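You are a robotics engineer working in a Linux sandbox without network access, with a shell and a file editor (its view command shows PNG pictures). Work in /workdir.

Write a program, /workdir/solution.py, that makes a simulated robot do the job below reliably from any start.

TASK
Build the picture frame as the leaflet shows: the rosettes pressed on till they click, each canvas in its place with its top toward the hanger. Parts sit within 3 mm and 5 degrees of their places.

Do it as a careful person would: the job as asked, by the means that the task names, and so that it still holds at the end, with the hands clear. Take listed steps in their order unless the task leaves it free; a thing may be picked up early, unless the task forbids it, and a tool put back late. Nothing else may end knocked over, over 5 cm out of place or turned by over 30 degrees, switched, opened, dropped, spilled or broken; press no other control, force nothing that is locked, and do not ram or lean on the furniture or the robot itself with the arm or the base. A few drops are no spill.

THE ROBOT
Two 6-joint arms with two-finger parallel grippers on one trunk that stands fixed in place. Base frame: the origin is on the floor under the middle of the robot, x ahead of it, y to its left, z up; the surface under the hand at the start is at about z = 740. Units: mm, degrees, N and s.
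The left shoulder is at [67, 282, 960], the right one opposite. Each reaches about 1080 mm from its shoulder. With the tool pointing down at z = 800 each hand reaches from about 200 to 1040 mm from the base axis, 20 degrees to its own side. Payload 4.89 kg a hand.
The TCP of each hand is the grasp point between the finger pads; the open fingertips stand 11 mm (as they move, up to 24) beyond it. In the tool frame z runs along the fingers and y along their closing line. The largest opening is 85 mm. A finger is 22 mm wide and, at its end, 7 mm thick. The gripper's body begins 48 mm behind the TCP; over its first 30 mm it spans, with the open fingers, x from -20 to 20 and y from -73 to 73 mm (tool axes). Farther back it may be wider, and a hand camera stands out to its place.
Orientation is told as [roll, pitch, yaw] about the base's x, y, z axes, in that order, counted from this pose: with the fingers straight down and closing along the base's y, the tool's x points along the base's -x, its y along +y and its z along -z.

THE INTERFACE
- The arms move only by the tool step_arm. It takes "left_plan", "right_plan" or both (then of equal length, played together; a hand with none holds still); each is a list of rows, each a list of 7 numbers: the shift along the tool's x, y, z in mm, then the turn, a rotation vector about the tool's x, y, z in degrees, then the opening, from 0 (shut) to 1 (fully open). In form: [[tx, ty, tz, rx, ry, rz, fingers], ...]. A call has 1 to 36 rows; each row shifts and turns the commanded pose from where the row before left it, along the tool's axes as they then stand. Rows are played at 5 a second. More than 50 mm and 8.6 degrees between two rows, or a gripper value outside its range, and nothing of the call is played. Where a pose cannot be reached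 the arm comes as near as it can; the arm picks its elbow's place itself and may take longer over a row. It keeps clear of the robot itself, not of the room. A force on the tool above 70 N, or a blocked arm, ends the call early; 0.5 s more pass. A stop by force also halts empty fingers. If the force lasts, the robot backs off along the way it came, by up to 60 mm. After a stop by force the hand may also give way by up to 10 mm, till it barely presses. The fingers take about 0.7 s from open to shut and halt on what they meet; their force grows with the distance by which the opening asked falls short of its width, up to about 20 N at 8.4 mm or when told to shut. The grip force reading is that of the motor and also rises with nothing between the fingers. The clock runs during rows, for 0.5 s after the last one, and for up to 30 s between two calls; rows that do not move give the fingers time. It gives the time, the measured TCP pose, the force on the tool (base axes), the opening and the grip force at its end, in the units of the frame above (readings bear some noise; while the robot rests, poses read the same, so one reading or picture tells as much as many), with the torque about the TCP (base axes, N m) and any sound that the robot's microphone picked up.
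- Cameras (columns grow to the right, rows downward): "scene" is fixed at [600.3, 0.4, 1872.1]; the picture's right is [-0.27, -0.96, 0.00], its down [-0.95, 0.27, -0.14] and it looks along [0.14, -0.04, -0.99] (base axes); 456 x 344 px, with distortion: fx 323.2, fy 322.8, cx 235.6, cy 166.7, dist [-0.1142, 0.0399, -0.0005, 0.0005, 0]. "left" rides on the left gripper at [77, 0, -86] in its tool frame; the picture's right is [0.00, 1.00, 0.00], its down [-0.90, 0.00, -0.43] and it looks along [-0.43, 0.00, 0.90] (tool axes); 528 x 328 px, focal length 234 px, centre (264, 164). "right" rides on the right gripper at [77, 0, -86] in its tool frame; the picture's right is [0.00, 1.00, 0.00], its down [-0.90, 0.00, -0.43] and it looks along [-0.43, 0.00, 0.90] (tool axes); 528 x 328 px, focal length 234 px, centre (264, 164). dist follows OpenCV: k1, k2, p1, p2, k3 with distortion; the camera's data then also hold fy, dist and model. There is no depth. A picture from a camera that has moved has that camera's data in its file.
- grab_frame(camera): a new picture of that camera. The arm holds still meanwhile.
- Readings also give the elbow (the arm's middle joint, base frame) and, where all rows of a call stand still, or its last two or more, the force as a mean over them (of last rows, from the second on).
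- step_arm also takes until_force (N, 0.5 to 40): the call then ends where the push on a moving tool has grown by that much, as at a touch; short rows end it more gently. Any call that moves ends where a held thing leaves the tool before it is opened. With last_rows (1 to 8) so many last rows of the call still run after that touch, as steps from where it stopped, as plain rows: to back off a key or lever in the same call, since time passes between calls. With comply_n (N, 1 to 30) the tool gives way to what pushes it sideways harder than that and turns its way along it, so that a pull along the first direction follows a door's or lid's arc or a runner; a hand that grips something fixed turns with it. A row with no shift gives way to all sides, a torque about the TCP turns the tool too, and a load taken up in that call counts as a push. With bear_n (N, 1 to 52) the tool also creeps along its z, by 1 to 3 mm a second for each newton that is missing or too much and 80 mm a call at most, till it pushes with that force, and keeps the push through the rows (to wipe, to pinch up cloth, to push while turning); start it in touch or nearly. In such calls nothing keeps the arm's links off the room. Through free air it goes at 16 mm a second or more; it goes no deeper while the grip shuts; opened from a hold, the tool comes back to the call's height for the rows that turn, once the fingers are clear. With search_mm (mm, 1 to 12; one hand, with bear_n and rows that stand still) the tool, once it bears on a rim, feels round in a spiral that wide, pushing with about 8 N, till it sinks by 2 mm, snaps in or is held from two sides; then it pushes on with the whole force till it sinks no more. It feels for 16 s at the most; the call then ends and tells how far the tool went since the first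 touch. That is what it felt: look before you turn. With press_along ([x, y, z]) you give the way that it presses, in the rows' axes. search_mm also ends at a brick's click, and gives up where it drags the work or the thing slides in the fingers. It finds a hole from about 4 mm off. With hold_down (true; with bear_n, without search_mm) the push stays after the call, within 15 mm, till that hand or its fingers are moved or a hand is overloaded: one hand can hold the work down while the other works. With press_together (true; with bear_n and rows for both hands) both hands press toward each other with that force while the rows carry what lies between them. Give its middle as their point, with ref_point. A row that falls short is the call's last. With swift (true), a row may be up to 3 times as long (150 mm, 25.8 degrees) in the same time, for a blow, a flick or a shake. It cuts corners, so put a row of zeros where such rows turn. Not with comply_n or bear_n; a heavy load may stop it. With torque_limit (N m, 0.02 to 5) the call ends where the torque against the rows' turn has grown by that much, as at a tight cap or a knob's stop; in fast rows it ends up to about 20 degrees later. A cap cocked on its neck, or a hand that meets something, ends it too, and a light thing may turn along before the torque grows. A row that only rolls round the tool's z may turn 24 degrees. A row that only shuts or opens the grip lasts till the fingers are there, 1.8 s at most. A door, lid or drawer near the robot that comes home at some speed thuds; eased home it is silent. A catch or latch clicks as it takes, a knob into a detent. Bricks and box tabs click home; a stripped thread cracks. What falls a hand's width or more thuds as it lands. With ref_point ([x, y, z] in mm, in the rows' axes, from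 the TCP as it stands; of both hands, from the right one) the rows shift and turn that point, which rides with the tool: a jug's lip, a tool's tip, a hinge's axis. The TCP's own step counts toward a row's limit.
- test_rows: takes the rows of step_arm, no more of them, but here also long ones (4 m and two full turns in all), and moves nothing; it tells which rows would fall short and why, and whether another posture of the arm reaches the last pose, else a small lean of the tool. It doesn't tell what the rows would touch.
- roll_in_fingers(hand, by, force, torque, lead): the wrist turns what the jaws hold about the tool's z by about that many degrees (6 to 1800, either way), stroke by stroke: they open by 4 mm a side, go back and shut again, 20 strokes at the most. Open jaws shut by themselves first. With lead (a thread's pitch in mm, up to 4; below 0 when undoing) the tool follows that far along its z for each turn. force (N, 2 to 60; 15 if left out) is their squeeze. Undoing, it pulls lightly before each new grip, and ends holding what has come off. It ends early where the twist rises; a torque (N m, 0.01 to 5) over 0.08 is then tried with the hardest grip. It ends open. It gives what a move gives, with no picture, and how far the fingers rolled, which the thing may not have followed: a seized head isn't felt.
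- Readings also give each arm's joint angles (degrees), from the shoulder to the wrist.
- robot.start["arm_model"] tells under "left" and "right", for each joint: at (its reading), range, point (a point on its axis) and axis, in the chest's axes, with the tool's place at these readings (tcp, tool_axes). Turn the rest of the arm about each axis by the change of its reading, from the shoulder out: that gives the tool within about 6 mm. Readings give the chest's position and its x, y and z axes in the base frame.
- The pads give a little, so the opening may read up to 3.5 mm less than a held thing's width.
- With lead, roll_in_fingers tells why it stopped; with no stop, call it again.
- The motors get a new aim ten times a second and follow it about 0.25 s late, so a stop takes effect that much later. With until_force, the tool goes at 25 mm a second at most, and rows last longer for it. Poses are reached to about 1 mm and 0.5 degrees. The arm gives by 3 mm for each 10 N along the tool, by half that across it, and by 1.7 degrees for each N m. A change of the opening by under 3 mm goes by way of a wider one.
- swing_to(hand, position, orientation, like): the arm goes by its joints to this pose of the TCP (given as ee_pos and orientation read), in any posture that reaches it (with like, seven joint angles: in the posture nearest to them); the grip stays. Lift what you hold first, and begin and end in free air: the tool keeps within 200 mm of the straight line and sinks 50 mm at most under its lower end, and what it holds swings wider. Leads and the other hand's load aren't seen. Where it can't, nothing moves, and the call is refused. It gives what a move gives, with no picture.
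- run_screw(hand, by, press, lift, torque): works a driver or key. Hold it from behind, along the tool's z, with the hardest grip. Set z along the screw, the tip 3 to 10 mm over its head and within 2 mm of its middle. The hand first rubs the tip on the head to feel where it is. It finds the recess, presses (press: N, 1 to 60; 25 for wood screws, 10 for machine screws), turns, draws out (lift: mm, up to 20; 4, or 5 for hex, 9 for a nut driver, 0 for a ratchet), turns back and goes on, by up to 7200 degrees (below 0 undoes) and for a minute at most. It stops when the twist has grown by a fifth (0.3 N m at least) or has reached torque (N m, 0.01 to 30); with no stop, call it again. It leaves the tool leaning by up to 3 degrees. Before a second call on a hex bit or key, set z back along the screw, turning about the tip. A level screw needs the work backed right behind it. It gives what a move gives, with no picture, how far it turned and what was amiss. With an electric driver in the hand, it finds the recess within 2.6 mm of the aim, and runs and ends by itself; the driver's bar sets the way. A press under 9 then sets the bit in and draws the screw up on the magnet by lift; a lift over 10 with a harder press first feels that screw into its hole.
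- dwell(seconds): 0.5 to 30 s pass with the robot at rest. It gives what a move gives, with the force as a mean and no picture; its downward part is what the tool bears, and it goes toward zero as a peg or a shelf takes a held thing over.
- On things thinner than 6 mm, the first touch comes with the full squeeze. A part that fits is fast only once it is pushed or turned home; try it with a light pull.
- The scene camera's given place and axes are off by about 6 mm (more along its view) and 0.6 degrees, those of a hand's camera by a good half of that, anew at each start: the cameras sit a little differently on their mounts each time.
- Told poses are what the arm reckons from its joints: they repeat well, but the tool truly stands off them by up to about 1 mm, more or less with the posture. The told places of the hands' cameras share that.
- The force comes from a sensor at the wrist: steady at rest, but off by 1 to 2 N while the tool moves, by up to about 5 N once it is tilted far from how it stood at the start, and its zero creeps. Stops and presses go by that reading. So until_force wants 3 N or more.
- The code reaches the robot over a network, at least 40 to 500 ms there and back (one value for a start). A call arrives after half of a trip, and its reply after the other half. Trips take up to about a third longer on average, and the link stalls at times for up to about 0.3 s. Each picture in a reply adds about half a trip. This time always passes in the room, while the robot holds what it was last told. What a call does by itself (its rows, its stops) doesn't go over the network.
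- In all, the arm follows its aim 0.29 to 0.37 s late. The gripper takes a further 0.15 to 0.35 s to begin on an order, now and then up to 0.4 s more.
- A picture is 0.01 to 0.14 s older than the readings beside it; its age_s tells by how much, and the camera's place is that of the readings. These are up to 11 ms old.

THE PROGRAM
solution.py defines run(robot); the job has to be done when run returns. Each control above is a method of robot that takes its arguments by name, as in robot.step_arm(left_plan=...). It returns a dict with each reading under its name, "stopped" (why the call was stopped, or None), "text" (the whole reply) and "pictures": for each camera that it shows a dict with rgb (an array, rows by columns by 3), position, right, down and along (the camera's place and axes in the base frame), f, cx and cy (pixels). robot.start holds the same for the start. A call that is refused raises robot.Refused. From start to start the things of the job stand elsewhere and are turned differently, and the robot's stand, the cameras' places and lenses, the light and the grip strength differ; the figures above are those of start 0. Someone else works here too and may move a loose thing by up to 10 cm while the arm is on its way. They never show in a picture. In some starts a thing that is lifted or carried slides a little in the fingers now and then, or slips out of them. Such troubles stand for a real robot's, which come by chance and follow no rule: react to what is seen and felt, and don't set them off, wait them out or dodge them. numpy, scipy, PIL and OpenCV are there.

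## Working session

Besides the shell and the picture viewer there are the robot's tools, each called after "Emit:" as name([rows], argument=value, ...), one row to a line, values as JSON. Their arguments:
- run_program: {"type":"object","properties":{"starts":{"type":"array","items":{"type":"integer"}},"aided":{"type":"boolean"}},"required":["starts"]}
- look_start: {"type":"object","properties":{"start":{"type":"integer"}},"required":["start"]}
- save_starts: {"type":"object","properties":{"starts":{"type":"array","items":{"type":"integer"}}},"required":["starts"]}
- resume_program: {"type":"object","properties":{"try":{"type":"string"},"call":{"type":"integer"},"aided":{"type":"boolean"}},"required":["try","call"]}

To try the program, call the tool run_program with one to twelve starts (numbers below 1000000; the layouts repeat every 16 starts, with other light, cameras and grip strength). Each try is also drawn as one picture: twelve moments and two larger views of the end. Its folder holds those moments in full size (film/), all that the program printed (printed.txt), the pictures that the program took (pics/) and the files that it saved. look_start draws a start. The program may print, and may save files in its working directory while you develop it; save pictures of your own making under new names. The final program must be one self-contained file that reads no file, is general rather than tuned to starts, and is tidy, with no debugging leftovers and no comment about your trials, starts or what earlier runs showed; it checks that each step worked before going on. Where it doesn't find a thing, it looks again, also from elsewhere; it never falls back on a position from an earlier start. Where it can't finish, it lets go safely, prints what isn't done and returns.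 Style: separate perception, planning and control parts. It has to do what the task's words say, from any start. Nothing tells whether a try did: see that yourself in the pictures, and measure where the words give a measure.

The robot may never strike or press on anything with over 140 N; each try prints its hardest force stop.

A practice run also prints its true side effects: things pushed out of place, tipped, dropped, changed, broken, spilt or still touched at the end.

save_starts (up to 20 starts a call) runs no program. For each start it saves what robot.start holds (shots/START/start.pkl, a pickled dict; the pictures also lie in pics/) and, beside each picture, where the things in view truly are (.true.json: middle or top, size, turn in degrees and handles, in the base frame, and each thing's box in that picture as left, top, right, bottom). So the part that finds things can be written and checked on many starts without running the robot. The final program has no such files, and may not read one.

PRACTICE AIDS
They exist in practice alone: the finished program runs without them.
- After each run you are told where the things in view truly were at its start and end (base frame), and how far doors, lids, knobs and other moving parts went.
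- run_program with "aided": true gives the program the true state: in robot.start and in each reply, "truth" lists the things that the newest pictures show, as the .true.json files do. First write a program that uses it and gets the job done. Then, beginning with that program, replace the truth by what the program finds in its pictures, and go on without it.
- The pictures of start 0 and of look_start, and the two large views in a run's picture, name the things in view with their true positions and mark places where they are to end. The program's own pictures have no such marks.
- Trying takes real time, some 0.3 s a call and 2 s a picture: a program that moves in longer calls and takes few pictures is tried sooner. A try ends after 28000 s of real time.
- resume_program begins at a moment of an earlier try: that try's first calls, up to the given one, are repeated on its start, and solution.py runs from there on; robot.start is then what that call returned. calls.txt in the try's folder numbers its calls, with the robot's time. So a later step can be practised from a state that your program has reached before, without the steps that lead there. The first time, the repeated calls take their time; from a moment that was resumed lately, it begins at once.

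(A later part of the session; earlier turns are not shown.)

```bash
cd /workdir && cat src/a_geometry.py src/b_kit.py
```

```text
"""Builds the gallery picture frame of the leaflet with two arms and their hand cameras.

Sections: geometry, the kit, perception, planning, control, the job.
Units are mm, degrees and N. A pose is a 4 x 4 matrix in the base frame unless named otherwise.
"""
import itertools
from collections import Counter
from dataclasses import dataclass, field, replace
from functools import cache, cached_property, lru_cache

import cv2
import numpy as np
from scipy.optimize import least_squares, linear_sum_assignment
from scipy.spatial.transform import Rotation
from scipy.special import ndtr

# ======================================================================================
# Geometry
# ======================================================================================

UP = np.array([0.0, 0.0, 1.0])
TOOL_DOWN = np.diag([-1.0, 1.0, -1.0])


def turn(axis, degrees):
    """Rotation about the axis 'x', 'y' or 'z'."""
    c, s = np.cos(np.radians(degrees)), np.sin(np.radians(degrees))
    i, j = {"x": (1, 2), "y": (2, 0), "z": (0, 1)}[axis]
    rotation = np.eye(3)
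    rotation[i, i], rotation[i, j], rotation[j, i], rotation[j, j] = c, -s, s, c
    return rotation


def pose(position=(0, 0, 0), rotation=None):
    result = np.eye(4)
    result[:3, 3] = position
    if rotation is not None:
        result[:3, :3] = rotation
    return result


def level(x, y, z, yaw=0.0):
    """Pose of something that lies level."""
    return pose((x, y, z), turn("z", yaw))


def raised(place, height):
    return pose((0, 0, height)) @ place


def inverse(place):
    return pose(-place[:3, :3].T @ place[:3, 3], place[:3, :3].T)


def apply(place, points):
    return np.asarray(points, float) @ place[:3, :3].T + place[:3, 3]


def twist(vector):
    """Pose from a shift and a rotation vector."""
    return pose(vector[:3], cv2.Rodrigues(np.radians(np.asarray(vector[3:6], float)))[0])


def twists(vectors):
    """The same for many vectors."""
    result = np.tile(np.eye(4), (len(vectors), 1, 1))
    result[:, :3, 3], result[:, :3, :3] = vectors[:, :3], Rotation.from_rotvec(vectors[:, 3:], degrees=True).as_matrix()
    return result


def untwist(place):
    return np.r_[place[:3, 3], Rotation.from_matrix(place[:3, :3]).as_rotvec(degrees=True)]


def yaw_of(place):
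    return np.degrees(np.arctan2(place[1, 0], place[0, 0]))


def tilt_of(place):
    return np.degrees(np.arccos(np.clip(place[2, 2], -1, 1)))


def wrap(angle, period=360.0):
    return (angle + period / 2) % period - period / 2


def distance(first, second):
    """Level distance between two poses."""
    return float(np.hypot(*(first[:2, 3] - second[:2, 3])))


def angle_between(first, second):
    return float(np.linalg.norm(untwist(inverse(first) @ second)[3:]))


def corners_of(boxes):
    return np.array([corner for low, high in boxes for corner in itertools.product(*zip(low, high))])


def first_hits(origins, ways, boxes, margin=0.0):
    """For each ray, after how many times its way it meets the first of the boxes; infinite if never."""
    ways = np.where(abs(ways) < 1e-9, 1e-9, ways)[:, None]
    first = (boxes[:, 0] - margin - origins[..., None, :]) / ways
    second = (boxes[:, 1] + margin - origins[..., None, :]) / ways
    enter, leave = np.minimum(first, second).max(2), np.maximum(first, second).min(2)
    return np.where(leave > np.maximum(enter, 0), enter, np.inf).min(1)


def rays_blocked(eye, points, boxes, margin):
    """For each point, whether one of the boxes lies between it and the eye, or holds it."""
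    return first_hits(points, eye - points, boxes, margin) < 1


class Shape:
    """A rigid body as boxes (for occlusion and clearance), as points along its edges and as patches of colour."""

    def __init__(self, spacing=2.5):
        self.spacing = spacing
        self.samples = []
        self.solids = []
        self.patches = []       # from above: (colour, x, y, half length, half width or None if round)
        self.picture = None     # on its top, with pixels of 2.5 mm

    def edge(self, start, end, normal, other_normal, crease=True, warm_side=0):
        """An edge between two faces. A crease also shows when both of them face the camera.

        warm_side is 1 if, seen from outside, the colour to its left is the warmer, -1 if the colder, else 0.
        """
        start, end = np.array(start, float), np.array(end, float)
        length = np.linalg.norm(end - start)
        count = max(1, round(length / self.spacing))
        for share in (np.arange(count) + 0.5) / count:
            self.samples.append(np.r_[start + share * (end - start), (end - start) / length,
                                      normal, other_normal, crease, warm_side])

    def marking(self, points, facing=UP, warm_side=0):
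        """A line on a level face."""
        for start, end in zip(points[:-1], points[1:]):
            self.edge(start, end, facing, facing, warm_side=warm_side)

    def hole(self, x, z, facing):
        """The rim of a hole for a peg."""
        angle = np.linspace(0, 2 * np.pi, 17)
        self.marking(np.c_[x + 3.6 * np.cos(angle), 3.6 * np.sin(angle), np.full(17, z)], facing)

    def prism(self, profile, near, far, crease=True):
        """An anticlockwise (x, z) profile drawn out along y."""
        profile = np.array(profile, float)
        run = np.roll(profile, -1, 0) - profile
        normals = np.c_[run[:, 1], np.zeros(len(run)), -run[:, 0]] / np.hypot(*run.T)[:, None]
        for (x, z), (dx, dz), normal, before in zip(profile, run, normals, np.roll(normals, 1, 0)):
            self.edge((x, near, z), (x, far, z), before, normal, crease)
            self.edge((x, near, z), (x + dx, near, z + dz), normal, (0, -1, 0), crease)
            self.edge((x, far, z), (x + dx, far, z + dz), normal, (0, 1, 0), crease)

    def block(self, low, high, crease=True):
        profile = [(low[0], low[2]), (high[0], low[2]), (high[0], high[2]), (low[0], high[2])]
        self.prism(profile, low[1], high[1], crease)
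        self.solids.append((low, high))

    def lathe(self, centre, profile, facets, lobes=0.0, creases=()):
        """A (radius, z) profile swept round an upright axis, with eight lobes of that relative height."""
        angle = np.arange(facets) * 2 * np.pi / facets
        swell = 1 + lobes * (1 - np.cos(8 * angle)) / 2
        rings = np.array([np.c_[centre[0] + r * swell * np.cos(angle), centre[1] + r * swell * np.sin(angle),
                                np.full(facets, z)] for r, z in profile])
        sides = np.cross(np.roll(rings, -1, 1)[:-1] - rings[:-1], rings[1:] - rings[:-1])
        sides /= np.linalg.norm(sides, axis=2, keepdims=True)
        faces = np.concatenate([np.tile(-UP, (1, facets, 1)), sides, np.tile(UP, (1, facets, 1))])
        for j, i in itertools.product(range(len(profile)), range(facets)):
            self.edge(rings[j, i], rings[j, (i + 1) % facets], faces[j, i], faces[j + 1, i], j in creases)
            if j + 1 < len(profile):
                self.edge(rings[j, i], rings[j + 1, i], faces[j + 1, i - 1], faces[j + 1, i], False)

    def moved(self, place):
        """The same body in another frame, all in its main colour."""
        shape, table = Shape(), np.array(self.samples)
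        directions = [table[:, first:first + 3] @ place[:3, :3].T for first in (3, 6, 9)]
        shape.samples = np.hstack([apply(place, table[:, :3]), *directions, table[:, 12:]])
        shape.solids = np.sort(apply(place, self.boxes), axis=1)
        shape.patches = [(self.patches[0][0], 0, 0, 500, 500)]
        return shape

    @cached_property
    def edges(self):
        """Points, tangents, the normals of the two faces, the crease flags and the warm sides."""
        table = np.array(self.samples)
        return table[:, 0:3], table[:, 3:6], table[:, 6:9], table[:, 9:12], table[:, 12] > 0, table[:, 13]

    @cached_property
    def boxes(self):
        return np.array(self.solids, float)

    @cached_property
    def corners(self):
        return corners_of([(self.boxes[:, 0].min(0), self.boxes[:, 1].max(0))])


# ======================================================================================
# The kit: its parts and where the leaflet puts them
# ======================================================================================
# A part's own frame lies in the middle of its underside, x along its length. The y axis of
# the board points to the hanger, and that of a canvas to the top of its picture.

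TABLE_Z = 740.0
BOARD_TOP, PAD_TOP, PEG_TOP = 7.55, 10.3, 29.0
PEG_X, PEG_Y = 127.55, 67.7
CELL_X, CELL_Y = 79.7, 29.85
RAIL_HALF_WIDTH, RAIL_HEIGHT = 11.55, 13.7
DIVIDER_HALF_WIDTH, DIVIDER_HEIGHT, NOTCH_HALF_WIDTH = 4.0, 12.65, 4.55
CANVAS_HEIGHT, CANVAS_RELEASE = 17.4, 3.2
HANGER = (0.0, 97.0, 4.0)
PEGS = list(itertools.product((-PEG_X, PEG_X), (-PEG_Y, PEG_Y)))
CELLS = list(itertools.product((-CELL_X, 0.0, CELL_X), (-CELL_Y, CELL_Y)))

GREEN, WOOD, PAD, BROWN = (135, 170, 130), (187, 171, 109), (53, 56, 44), (105, 72, 39)
GOLD, WHITE, HOLE = (155, 124, 28), (194, 196, 164), (35, 22, 12)

#MOTIFS#


def motif_picture(name):
    """The picture on a canvas as an array whose rows run along its y axis."""
    palette, *rows = MOTIFS[name].split()
    colours = np.frombuffer(bytes.fromhex(palette), np.uint8).reshape(-1, 3)
    digits = np.array([int(digit, 16) for digit in "".join(rows)])
    return colours[digits.reshape(20, 28)[::-1]].astype(np.float32)


@dataclass(eq=False)
class Kind:
    """What is known about one sort of part."""
    name: str
    shape: Shape
    size: tuple             # length, width, height
    symmetry: float = 180   # the smallest turn that leaves it the same
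    grips: tuple = ()       # where to hold it: (shift along x, yaw of the tool, width between the pads)
    tip_height: float = 4.5  # of the fingertips over its underside
    landmarks: tuple = ()   # points that fix it lengthwise; the hand's camera must see one of them
    motif: str = None
    entry_height: float = RAIL_HEIGHT  # over its seat, from where it may touch pegs or walls
    release_height: float = 0.0  # over its seat, where the fingers have no room to take it all the way
    mounted: tuple = ()     # (shape, pose) of what has been fitted to it
    righted: "Kind" = None  # if this is a part on its side or back: what it is after one turn toward upright
    stance: np.ndarray = field(default_factory=pose)    # the frame of the upright part in this one

    @property
    def upright(self):
        return self.righted.upright if self.righted else self


def make_board():
    shape = Shape(3.0)
    shape.block((-139.12, -79.3, 0), (139.12, 79.3, BOARD_TOP))
    for x, y in CELLS:
        shape.block((x - 35, y - 25, BOARD_TOP), (x + 35, y + 25, PAD_TOP), crease=False)
    for x, y in PEGS:
        shape.lathe((x, y), [(3, BOARD_TOP), (3, PEG_TOP - 2), (1.8, PEG_TOP)], 12)
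        shape.solids.append(((x - 2.1, y - 2.1, BOARD_TOP), (x + 2.1, y + 2.1, PEG_TOP)))
    shape.patches = [(WOOD, 0, 0, 139.12, 79.3)] + [(PAD, x, y, 35, 25) for x, y in CELLS]
    return Kind("board", shape, (278.3, 158.6, BOARD_TOP))


def make_rail(name, hole, lap_below, shifts):
    end, body = hole + 12.0, hole - 12.55
    w, h, lap = RAIL_HALF_WIDTH, RAIL_HEIGHT, 6.5 if lap_below else 7.4
    shape = Shape()
    if lap_below:
        right = [(end, 0), (end, lap), (body, lap), (body, h)]
    else:
        right = [(body, 0), (body, lap), (end, lap), (end, h)]
    shape.prism(right + [(-x, z) for x, z in reversed(right)], -w, w)
    shape.solids = [((-body, -w, 0), (body, w, h)),
                    ((-end, -w, 0 if lap_below else lap), (end, w, lap if lap_below else h))]
    face = lap if lap_below else h
    shape.patches = [(BROWN, 0, 0, end, w)]
    for side in (-1, 1):
        shape.hole(side * hole, face, UP)
        shape.hole(side * hole, 0 if lap_below else lap, -UP)
        for border in (-1, 1):
            y = side * 8.03 + border * 0.88
            shape.marking([(-body, y, h + 0.3), (body, y, h + 0.3)], warm_side=-border)
        shape.patches += [(GOLD, 0, side * 8, body, 1.0), (HOLE, side * hole, 0, 3.5, None)]
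    grips = tuple((x, yaw, 2 * w) for x in shifts for yaw in (0, 180))
    return Kind(name, shape, (2 * end, 2 * w, h), grips=grips, landmarks=((-hole, 0, face), (hole, 0, face)),
                entry_height=PEG_TOP - BOARD_TOP - (0 if lap_below else lap))


def make_divider(name, end, notches, open_above, shifts):
    w, h, n = DIVIDER_HALF_WIDTH, DIVIDER_HEIGHT, NOTCH_HALF_WIDTH
    rim = h if open_above else 0
    floor = 5.8 if open_above else h - 5.8
    cut = [point for x in notches for point in ((x - n, rim), (x - n, floor), (x + n, floor), (x + n, rim))]
    shape = Shape(2.0)
    if open_above:
        shape.prism([(-end, 0), (end, 0), (end, h)] + cut[::-1] + [(-end, h)], -w, w)
    else:
        shape.prism([(-end, 0)] + cut + [(end, 0), (end, h), (-end, h)], -w, w)
    stops = [-end] + [x + side * n for x in notches for side in (-1, 1)] + [end]
    shape.solids = [((a, -w, 0), (b, w, h)) for a, b in zip(stops[::2], stops[1::2])]
    shape.solids.append(((-end, -w, 0 if open_above else floor), (end, w, floor if open_above else h)))
    marks = [-end, end] + (list(notches) if open_above else [])
    shape.patches = [(WHITE, 0, 0, end, w + 1)]
    grips = tuple((x, yaw, 2 * w) for x in shifts for yaw in (0, 180))
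    return Kind(name, shape, (2 * end, 2 * w, h), grips=grips, landmarks=tuple((x, 0, h) for x in marks))


def make_rosette():
    shape = Shape()
    shape.lathe((0, 0), [(10.5, 0), (10.5, 8.6), (8.3, 11.0)], 32, lobes=0.098, creases=(1,))
    shape.hole(0, 0, -UP)
    shape.solids = [((-10, -4, 0), (10, 4, 8.5)), ((-4, -10, 0), (4, 10, 8.5)),
                    ((-7.2, -7.2, 0), (7.2, 7.2, 8.5)), ((-3, -3, 0), (3, 3, 13.4))]
    shape.patches = [(GOLD, 0, 0, 12, None)]
    return Kind("rosette", shape, (22.8, 22.8, 8.6), symmetry=45,
                grips=tuple((0, yaw, 22.3) for yaw in range(0, 360, 45)), tip_height=2.2,
                entry_height=PEG_TOP - BOARD_TOP - RAIL_HEIGHT)


def make_canvas(motif):
    shape = Shape(2.0)
    shape.block((-35, -25, 0), (35, 25, CANVAS_HEIGHT))
    shape.patches, shape.picture = [(WHITE, 0, 0, 36, 26)], motif_picture(motif)
    grips = tuple((0, yaw, 70.0 if yaw % 180 else 50.0) for yaw in range(0, 360, 90))
    return Kind(motif + " canvas", shape, (70, 50, CANVAS_HEIGHT), symmetry=360, grips=grips, tip_height=9.0,
                motif=motif, release_height=CANVAS_RELEASE)


def make_overturned(righted, name, rotation):
    """A part that has fallen on another face, as a kind of its own."""
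    kind = righted.upright
    points = kind.shape.edges[0] @ rotation.T
    low, high = points.min(0), points.max(0)
    stance = pose((*-(low + high)[:2] / 2, -low[2]), rotation)
    shape, width = kind.shape.moved(stance), high[1] - low[1]
    if kind is ROSETTE:
        shape.solids, width = [apply(stance, (0, 0, 5.5)) + np.outer((-1, 1), (3.5, 8, 3.5))], kind.grips[0][2]
    grips = tuple((x, yaw, width) for x, yaw, _ in kind.grips if yaw % 180 == 0)
    return Kind(f"{kind.name} on its {name}", shape, tuple(high - low), symmetry=360, grips=grips, tip_height=1.5,
                righted=righted, stance=stance)


@cache
def stances_of(kind):
    """The ways in which a part of that kind can come to lie, upright first."""
    if kind.motif:
        return (kind,)
    axis, back = ("y", 156) if kind is ROSETTE else ("x", 180)
    side = make_overturned(kind, "side", turn(axis, 90))
    return kind, side, make_overturned(side, "back", turn(axis, back))


BOARD = make_board()
LONG_RAIL = make_rail("long rail", PEG_X, True, (0, -25, 25, -40, 40, -50, 50, -60, 60, -75, 75, -95, 95))
SHORT_RAIL = make_rail("short rail", PEG_Y, False, (0, -20, 20, -40, 40))
ROSETTE = make_rosette()
LONG_DIVIDER = make_divider("long divider", 114.85, (-CELL_X / 2, CELL_X / 2), True, (0, -20, 20, -65, 65, -95, 95))
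SHORT_DIVIDER = make_divider("short divider", 54.9, (0,), False, (0, -21, 21, -28, 28, -40, 40))
CANVASES = {motif: make_canvas(motif) for motif in MOTIFS}


@dataclass(eq=False)
class Slot:
    """A place on the board, in the board's frame, and the kind of part that belongs there."""
    kind: Kind
    seat: np.ndarray
    label: str


def canvas_slots(motifs, y):
    return [Slot(CANVASES[motif], level(x, y, PAD_TOP), motif + " canvas")
            for motif, x in zip(motifs, (-CELL_X, 0, CELL_X))]


SIDES, ENDS = {-1: "left", 1: "right"}, {-1: "bottom", 1: "top"}
STEPS = [
    [Slot(LONG_RAIL, level(0, s * PEG_Y, BOARD_TOP), f"{ENDS[s]} rail") for s in ENDS],
    [Slot(SHORT_RAIL, level(s * PEG_X, 0, BOARD_TOP, 90), f"{SIDES[s]} rail") for s in SIDES],
    [Slot(ROSETTE, level(s * PEG_X, e * PEG_Y, BOARD_TOP + RAIL_HEIGHT), f"{ENDS[e]} {SIDES[s]} rosette")
     for s in SIDES for e in ENDS],
    [Slot(LONG_DIVIDER, level(0, 0, BOARD_TOP), "long divider")],
    [Slot(SHORT_DIVIDER, level(s * CELL_X / 2, 0, BOARD_TOP, 90), f"{SIDES[s]} short divider") for s in SIDES],
    canvas_slots(("hill", "palm", "sunflower"), CELL_Y) + canvas_slots(("harbour", "cat", "poppy"), -CELL_Y),
]
SLOTS = [slot for step in STEPS for slot in step]
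SPINE = next(slot for slot in SLOTS if slot.kind is LONG_DIVIDER)


@dataclass(eq=False)
class Part:
    """One loose thing, where it was last seen."""
    kind: Kind
    place: np.ndarray
    score: float = 1.0
    doubtful: bool = False  # whether it may have fallen over

    @property
    def is_stray(self):
        """Whether it does not simply lie upright on the table."""
        return self.kind.righted is not None or self.place[2, 3] > TABLE_Z + 1 or tilt_of(self.place) > 1


# --------------------------------------------------------------------------------------
# The hand
# --------------------------------------------------------------------------------------

MAX_OPENING = 85.0
FINGER_HALF_WIDTH, FINGER_THICKNESS = 11.0, 7.0
CAMERA_MOUNT = pose((76.8, 0, -85.75), turn("y", -25.486) @ turn("z", 90))


def finger_length(gap):
    """How far the fingertips stand beyond the TCP."""
    return float(np.interp(gap, [0, 26, 42, 56, 71, 85], [24.1, 24.0, 22.5, 20.1, 16.4, 11.4]))


def hand_boxes(gap):
    """The gripper's body and fingers in the tool frame."""
    tip, inner = finger_length(gap), gap / 2
    finger = [((-FINGER_HALF_WIDTH, inner, tip - 40), (FINGER_HALF_WIDTH, inner + FINGER_THICKNESS, tip)),
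              ((-8, inner, tip - 40), (8, inner + 13, tip - 15)),
              ((-14, inner, tip - 58), (14, inner + 28, tip - 38)),
              ((-20, inner, -90), (20, inner + 40, tip - 53))]
    mirrored = [((low[0], -high[1], low[2]), (high[0], -low[1], high[2])) for low, high in finger]
    return np.array([((-20, -45, -130), (20, 45, -59))] + finger + mirrored, float)
```

```bash
cd /workdir && sed -n 1,380p src/c_perception.py
```

```text
# ======================================================================================
# Perception
# ======================================================================================

GAMMA = 2.2
EDGE_TOLERANCE = 0.6    # by how many mm an edge may lie off and still count
WARMTH = np.array([1, 1, -1], np.float32)


@dataclass
class Camera:
    """What has been learnt about one hand camera."""
    mount: np.ndarray               # its pose in the tool frame
    table_colour: np.ndarray = None


def sample(image, pixels, interpolation=cv2.INTER_LINEAR):
    return cv2.remap(image, np.asarray(pixels, np.float32), None, interpolation, borderMode=cv2.BORDER_REPLICATE)


def recent_property(method):
    """A property that is remembered for the last few objects only, to spare memory."""
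    return property(lru_cache(maxsize=4)(method))


class View:
    """A picture of a hand camera with the state of that hand."""
    DIRECTIONS = 12

    def __init__(self, picture, camera, tool_position, gap):
        axes = Rotation.from_matrix(np.c_[picture["right"], picture["down"], picture["along"]]).as_matrix()
        self.tool = pose(tool_position, axes @ CAMERA_MOUNT[:3, :3].T)
        self.camera, self.gap = camera, gap
        self.rgb = picture["rgb"]
        self.focal = picture["f"]
        self.centre = np.array([picture["cx"], picture["cy"]]) - 0.5
        self.size = np.array(self.rgb.shape[1::-1])

    @property
    def eye(self):
        return self.tool @ self.camera.mount

    @recent_property
    def smooth(self):
        return cv2.GaussianBlur(self.rgb.astype(np.float32), (0, 0), 0.7)

    @cached_property
    def exposure(self):
        return np.clip(np.percentile(self.smooth[..., 1], 80) / 170, 0.5, 1.2)

    @recent_property
    def light_gradients(self):
        """Gradients of the linear light, across and down. In these, blur does not shift an edge."""
        light = cv2.GaussianBlur((self.rgb.astype(np.float32) / 255) ** GAMMA, (0, 0), 0.7)
        return cv2.Scharr(light, -1, 1, 0) / 32, cv2.Scharr(light, -1, 0, 1) / 32

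    @recent_property
    def gain(self):
        """Turns a step of linear light into one of grey levels, alike for dim and bright pictures."""
        grey = np.maximum(cv2.GaussianBlur(self.smooth, (0, 0), 2.0), 40) / 255
        return (255 / GAMMA / grey ** (GAMMA - 1) / self.exposure).astype(np.float32)

    @recent_property
    def edge_maps(self):
        """For each direction of an edge's normal, how much every pixel looks like such an edge.

        The value is negative where the colours grow colder in that direction.
        """
        across, down = (cv2.Scharr(self.smooth, -1, *order) / (32 * self.exposure) for order in ((1, 0), (0, 1)))
        xx, xy, yy = (across * across).sum(2), (across * down).sum(2), (down * down).sum(2)
        warmer_across, warmer_down = across @ WARMTH, down @ WARMTH
        maps = np.empty((self.DIRECTIONS, *xx.shape), np.float16)
        for index, angle in enumerate(np.arange(self.DIRECTIONS) * np.pi / self.DIRECTIONS):
            c, s = np.float32(np.cos(angle)), np.float32(np.sin(angle))
            normal = np.sqrt(np.maximum(xx * c * c + 2 * xy * c * s + yy * s * s, 0))
            along = np.sqrt(np.maximum(xx + yy - normal ** 2, 0))
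            strength = np.maximum(normal - along, 0)
            maps[index] = np.copysign(strength / (strength + 10), warmer_across * c + warmer_down * s)
        return maps

    def project(self, points, eye=None):
        local = apply(inverse(self.eye if eye is None else eye), points)
        return local[..., :2] / np.maximum(local[..., 2:], 1) * self.focal + self.centre

    def sees(self, points, occluders=(), border=5):
        """Which points lie in the picture, hidden neither by the hand nor by a (shape, pose) given."""
        pixels = self.project(points)
        seen = ((pixels > border) & (pixels < self.size - 1 - border)).all(1)
        screens = [(hand_boxes(self.gap + 2.2), self.tool, 1.5)] + [(s.boxes, place, 0.8) for s, place in occluders]
        for boxes, place, margin in screens:
            back, left = inverse(place), np.flatnonzero(seen)
            seen[left] = ~rays_blocked(apply(back, self.eye[:3, 3]), apply(back, points[left]), boxes, margin)
        return seen

    def free_pixels(self):
        """A mask of the picture without its rim and without the hand."""
        free = np.zeros(self.size[::-1], np.uint8)
        free[2:-2, 2:-2] = 1
        for low, high in hand_boxes(self.gap):
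            corners = apply(self.tool, corners_of([(low - 2, high + 2)]))
            corners = corners[apply(inverse(self.eye), corners)[:, 2] > 5]
            cv2.fillConvexPoly(free, cv2.convexHull(self.project(corners).astype(np.int32)), 0)
        return free

    def visible_edges(self, shape, place, occluders):
        """Points and tangents (base frame) and warm sides of the edges of a body that show in this picture."""
        points, tangents, normals, other_normals, creases, warm_sides = shape.edges
        eye = apply(inverse(place), self.eye[:3, 3])
        front, other_front = ((n * (eye - points)).sum(1) > 0 for n in (normals, other_normals))
        index = np.flatnonzero((front != other_front) | (front & creases))
        index = index[~rays_blocked(eye, points[index], shape.boxes, -0.15)]
        index = index[self.sees(apply(place, points[index]), occluders)]
        return apply(place, points[index]), tangents[index] @ place[:3, :3].T, warm_sides[index]


class Outline:
    """The edges that a group of bodies should show in one view, and where the picture has them."""

    def __init__(self, view, bodies, occluders=()):
        self.view = view
        found = [view.visible_edges(shape, place, [*occluders, *bodies[:i], *bodies[i + 1:]])
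                 for i, (shape, place) in enumerate(bodies)]
        self.points, tangents, self.warm_sides = (np.concatenate(column) for column in zip(*found))
        self.pixels = view.project(self.points)
        along = view.project(self.points + 0.3 * tangents) - self.pixels
        self.along = along / (np.linalg.norm(along, axis=1, keepdims=True) + 1e-9)
        self.normals = self.along[:, ::-1] * (1, -1)
        self.scale = view.focal / apply(inverse(view.eye), self.points)[:, 2]

    def flow(self, frame):
        """How the points move in the picture for each of the six small motions in that frame."""
        steps = [frame @ twist(0.05 * unit) @ inverse(frame) for unit in np.eye(6)]
        return np.stack([(self.view.project(apply(step, self.points)) - self.pixels) / 0.05 for step in steps], 2)

    def jacobian(self, frame):
        return np.einsum("ki,kij->kj", self.normals, self.flow(frame))

    def edgeness(self, index, shifts):
        """How much the picture looks like their edge at some of the points, after each of many shifts (px)."""
        pixels = self.pixels[index, :, None].astype(np.float32) + shifts
        u, v = (np.clip(np.rint(pixels[:, i]).astype(np.int32), 0, self.view.size[i] - 1) for i in (0, 1))
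        angle = np.arctan2(self.normals[index, 1], self.normals[index, 0])
        half_turns, direction = np.divmod(np.rint(angle / np.pi * View.DIRECTIONS).astype(int), View.DIRECTIONS)
        found = self.view.edge_maps[direction[:, None], v, u].astype(np.float32)
        wrong_way = found * (self.warm_sides[index] * (-1.0) ** half_turns).astype(np.float32)[:, None] < 0
        return np.where(wrong_way, 0, abs(found))

    def measure(self, reach):
        """Offset (px) along the normal to the best edge within reach, and its strength."""
        offsets = np.arange(-reach - 1, reach + 1.01, 0.25)
        line = self.pixels[:, None] + offsets[:, None] * self.normals[:, None]
        slope = sum(sample(gradient, line + k * self.along[:, None], cv2.INTER_CUBIC) * weight[:, None, None]
                    for k in (-1, 0, 1) for gradient, weight in zip(self.view.light_gradients, self.normals.T)) / 3
        size = np.linalg.norm(slope * sample(self.view.gain, self.pixels[:, None]), axis=2)
        peaks = np.zeros_like(size)
        peaks[:, 2:-2] = size[:, 2:-2] * ((size[:, 2:-2] >= size[:, 1:-3]) & (size[:, 2:-2] > size[:, 3:-1]))
        peaks[slope @ WARMTH * self.warm_sides[:, None] < 0] = 0
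        rows = np.arange(len(size))
        best = (peaks * np.exp(-0.5 * (offsets / reach) ** 2)).argmax(1)
        strength = peaks[rows, best]
        best = np.clip(best, 2, len(offsets) - 3)
        before, peak, after = (size[rows, best + k] for k in (-2, 0, 2))
        fraction = np.clip((before - after) / (2 * (before - 2 * peak + after) - 1e-9), -0.5, 0.5)
        return offsets[best] + 0.5 * fraction, strength


@dataclass
class Fit:
    """A rigid correction of where some bodies were thought to be."""
    motion: np.ndarray
    support: float              # share of their edges that the pictures confirm, in the worst direction
    spread: np.ndarray = None   # standard errors in the frame of the fit


def shifted(bodies, motion):
    return [(shape, motion @ place) for shape, place in bodies]


def edge_weights(residuals, strength, noise):
    return np.clip((strength - 2) / 12, 0, 1) / (1 + (residuals / (2 * noise)) ** 2) / noise ** 2 / 3


def search_motion(outlines, frame, ranges):
    """The motion within the ranges that lays the outlines best on the edges of their pictures."""
    free = np.flatnonzero(ranges)
    flows = [outline.flow(frame)[..., free] for outline in outlines]
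    across = [np.einsum("ki,kij->kj", o.normals, flow) ** 2 for o, flow in zip(outlines, flows)]
    total = np.vstack(across).sum(0) + 1e-9
    speed = np.sqrt((np.vstack(across) ** 2).sum(0) / total)
    counts = np.maximum(np.asarray(ranges)[free] * speed / 1.3, 1)
    counts *= min(1.0, (12000 / np.prod(2 * counts + 1)) ** (1 / len(free)))
    axes = [np.linspace(-1, 1, 2 * max(1, round(count)) + 1) for count in counts]
    shares = np.array(list(itertools.product(*axes)), np.float32)
    grid = shares * np.asarray(ranges, np.float32)[free]
    score = -0.02 * len(free) * (shares ** 2).mean(1)
    stride = max(1, sum(len(o.points) for o in outlines) // 300)
    for outline, flow, squares in zip(outlines, flows, across):
        index = np.arange(0, len(flow), stride)
        for batch in np.array_split(index, len(index) // 30 + 1):
            found = outline.edgeness(batch, flow[batch].astype(np.float32) @ grid.T)
            score += stride * (squares[batch] / total).sum(1).astype(np.float32) @ found
    best = np.zeros(6)
    best[free] = grid[score.argmax()]
    return best


def fit_bodies(views, bodies, frame, ranges, spreads, occluders=()):
    """Moves a rigid group of (shape, pose) onto the pictures' edges.

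    ranges says how far to search, and spreads how far it is likely to be off, for the three shifts
    and the three turns in the given frame.
    """
    def trace(vector):
        motion = frame @ twist(vector) @ inverse(frame)
        outlines = [Outline(view, shifted(bodies, motion), occluders) for view in views]
        return motion, [outline for outline in outlines if len(outline.points) > 5]

    vector = np.zeros(6)
    motion, outlines = trace(vector)
    if outlines and np.any(ranges):
        vector = search_motion(outlines, frame, ranges)
    stiffness = np.diag(1 / np.square(spreads))
    for reach in (3.5, 2.5, 1.5, 1.5):
        motion, outlines = trace(vector)
        if not outlines:
            return Fit(np.eye(4), 0.0, np.asarray(spreads, float))
        jacobian = np.vstack([outline.jacobian(motion @ frame) for outline in outlines])
        offsets, strength = np.hstack([outline.measure(reach) for outline in outlines])
        step = np.zeros(6)
        for _ in range(4):
            weights = edge_weights(offsets - jacobian @ step, strength, max(0.3, reach / 5))
            hessian = jacobian.T @ (jacobian * weights[:, None]) + stiffness
            step = np.linalg.solve(hessian, jacobian.T @ (weights * offsets) - stiffness @ vector)
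        vector = untwist(twist(vector) @ twist(step))
    tolerance = np.maximum(0.9, EDGE_TOLERANCE * np.concatenate([outline.scale for outline in outlines]))
    confirmed = (abs(offsets - jacobian @ step) < tolerance) & (strength > 3.5)
    squares = jacobian[:, np.asarray(spreads) >= 1.5] ** 2
    support = min([confirmed.mean(), *(confirmed @ squares / (squares.sum(0) + 1e-9))])
    return Fit(frame @ twist(vector) @ inverse(frame), support, np.sqrt(np.diag(np.linalg.inv(hessian))))


def fit_lying(views, part, occluders=(), shift=6.0, swing=6.0):
    """Refines a loose part in the plane that it lies in. Returns its pose and the support for it."""
    swing = min(swing, np.degrees(1.5 * shift / (part.kind.size[0] / 2)))
    if part.kind is ROSETTE:
        swing = ROSETTE.symmetry / 2
    fit = fit_bodies(views, [(part.kind.shape, part.place)], part.place, (shift, shift, 0, 0, 0, swing),
                     (10, 10, 0.6, 0.02, 0.02, 30), occluders)
    moved = inverse(part.place) @ fit.motion @ part.place
    return part.place @ level(*moved[:2, 3], 0, yaw_of(moved)), fit.support


def sighting_slope(kind, held, width):
    """How aslant the hand's camera sees the best landmark of a held bar; infinite if it sees none well."""
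    if not kind.landmarks:
        return 0.0
    points = apply(held, kind.landmarks)
    local, nudged = (apply(inverse(CAMERA_MOUNT), p) for p in (points, points + held[:3, 0]))
    rays, nudged_rays = local[:, :2] / local[:, 2:], nudged[:, :2] / nudged[:, 2:]
    seen = ((abs(rays) < (1.0, 0.62)).all(1) & (np.linalg.norm(nudged_rays - rays, axis=1) > 1 / 215)
            & ~rays_blocked(CAMERA_MOUNT[:3, 3], points, hand_boxes(width), 1))
    sights = apply(inverse(held), CAMERA_MOUNT[:3, 3]) - kind.landmarks
    return np.where(seen, abs(sights[:, 0] / sights[:, 2]), np.inf).min()


def fit_held(view, kind, held, doubt, occluders=()):
    """Refines the pose of a part in the tool frame. It can only have slid and swung between the pads.

    With a doubt of zero it is taken to have kept its depth and pitch, which one picture shows least well.
    """
    place = view.tool @ held
    closing = view.tool[:3, 1]
    along = np.cross(closing, place[:3, 2])
    along /= np.linalg.norm(along)
    pinch = apply(view.tool, (0, 0, finger_length(view.gap) - 4))
    frame = pose(pinch, np.c_[along, closing, np.cross(along, closing)])
    slide = max(doubt, 1) * np.isfinite(sighting_slope(kind, held, view.gap))
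    pitch = 0 if kind is ROSETTE else doubt * min(6.0, np.degrees(8 / kind.size[0]))
    ranges = (2.5 * slide, 0, 2.5 * doubt, 0, pitch, 0)
    spreads = (2 * slide + 0.02, 0.7, 0.12 + 1.5 * doubt, 0.3, 0.12 + pitch / 2, 5 if kind is ROSETTE else 0.7)
    fit = fit_bodies([view], [(kind.shape, place)], frame, ranges, spreads, occluders)
    return inverse(view.tool) @ fit.motion @ place, fit.support


def track_held(view, kind, held, keen, occluders=()):
    """The pose of a part in the fingers and its support. If not keen, only a plain slide is believed."""
    firm, firm_support = fit_held(view, kind, held, 0, occluders)
    if firm_support > 0.7 and (kind is ROSETTE or not keen):
        return firm, firm_support
    fits = []
    for doubt in (1, 2, 4):
        loose, support = fit_held(view, kind, held, doubt, occluders)
        fits.append((loose, support - 0.03 * (doubt - 1)))
        if support > 0.75:
            break
    loose, support = max(fits, key=lambda fit: fit[1])
    slide = abs(apply(inverse(firm) @ loose, kind.shape.corners) - kind.shape.corners).max()
    if support > max(firm_support + 0.15, 0.5) or keen and slide > 2.5 and support > max(firm_support - 0.05, 0.5):
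        return loose, support
    return firm, firm_support


def fit_frame(views, bodies, occluders=(), shift=4.0):
    """Refines the pose of the board, the first of the bodies, together with those that are on it."""
    board = bodies[0][1]
    frame = pose(np.r_[np.mean([view.tool[:2, 3] for view in views], 0), TABLE_Z])
    flat = level(*board[:2, 3], TABLE_Z, yaw_of(board))
    fit = fit_bodies(views, shifted(bodies, flat @ inverse(board)), frame, (shift, shift, 1.2, 0, 0, shift / 3),
                     (4, 4, 0.3, 0.03, 0.03, 2), occluders)
    return fit.motion @ flat, fit.support


def fit_fitted(views, kind, place, occluders, play=2.0):
    """Refines a part that lies flat in its slot, within so many mm of a pose."""
    swing = ROSETTE.symmetry / 2 if kind is ROSETTE else np.degrees(1.5 * play / kind.size[0])
    ranges = np.array((play, play, 0, 0, 0, swing)) * (play > 1)
    fit = fit_bodies(views, [(kind.shape, place)], place, ranges, (play, play, 0.02, 0.01, 0.01, swing), occluders)
    return fit.motion @ place, fit.support


def calibrate(views, board):
    """Finds how a camera sits on its hand from its views of the board. Returns the board's pose or None."""
    camera = views[0].camera
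    sightings = []
    for view in views:
        frame = pose(board[:3, 3], view.eye[:3, :3])
        seen = board
        for ranges in ((12, 12, 12, 0, 0, 0), (3, 3, 3, 0, 0, 2)):
            fit = fit_bodies([view], [(BOARD.shape, seen)], frame, ranges, (20, 20, 20, 1, 1, 3))
            seen = fit.motion @ seen
        if fit.support > 0.45:
            sightings.append((view, seen))
    if len(sightings) < 4:
        return None
    relative = [inverse(view.eye) @ seen for view, seen in sightings]

    def misfit(vector):
        mount, place = CAMERA_MOUNT @ twist(vector[:6]), board @ twist(vector[6:])
        errors = [untwist(inverse(place) @ view.tool @ mount @ seen) / (0.2, 0.2, 0.3, 0.12, 0.12, 0.05)
                  for (view, _), seen in zip(sightings, relative)]
        upright = [(place[2, 3] - TABLE_Z) / 0.5, *np.degrees(place[:2, 2]) / 0.05]
        return np.r_[np.ravel(errors), upright, vector[:6] / (4, 4, 4, 0.5, 0.5, 0.5)]

    solution = least_squares(misfit, np.zeros(12), loss="soft_l1")
    if np.sqrt(np.mean(np.minimum(solution.fun ** 2, 100))) > 2.5:
        return None
    camera.mount = CAMERA_MOUNT @ twist(solution.x[:6])
    place = board @ twist(solution.x[6:])
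    return level(*place[:3, 3], yaw_of(place))


# --------------------------------------------------------------------------------------
# Finding things by their colours
# --------------------------------------------------------------------------------------

def tints(colours, table_colour):
    """Brightness, redness and blueness against the table: alike in any light and camera."""
    ratio = np.log((np.asarray(colours, np.float32) + 12) / (np.asarray(table_colour, np.float32) + 12))
    mix = np.array([[0.2, 1.5, 0], [0.3, -1.5, -0.7], [0.1, 0, 0.7]], np.float32)
    return ratio @ mix


def paint(colours, shape, x, y):
    """Paints in the colours that a shape shows from above at points of its own frame."""
    for colour, centre_x, centre_y, half_x, half_y in shape.patches:
        dx, dy = abs(x - centre_x), abs(y - centre_y)
        colours[np.hypot(dx, dy) <= half_x if half_y is None else (dx <= half_x) & (dy <= half_y)] = colour
    if shape.picture is not None:
        inside = (abs(x) < 34.9) & (abs(y) < 24.9)
        colours[inside] = sample(shape.picture, np.dstack([x + 33.75, y + 23.75]) / 2.5)[inside]


def look_from_above(kind, x, y):
    """The colours that a part on the table shows at a grid of points of its own frame."""
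    colours = np.full((*x.shape, 3), GREEN, np.float32)
    for shape, place in ((kind.shape, pose()), *kind.mounted):
        local = apply(inverse(place), np.dstack([x, y, np.zeros_like(x)]))
        paint(colours, shape, local[..., 0], local[..., 1])
    return colours
```

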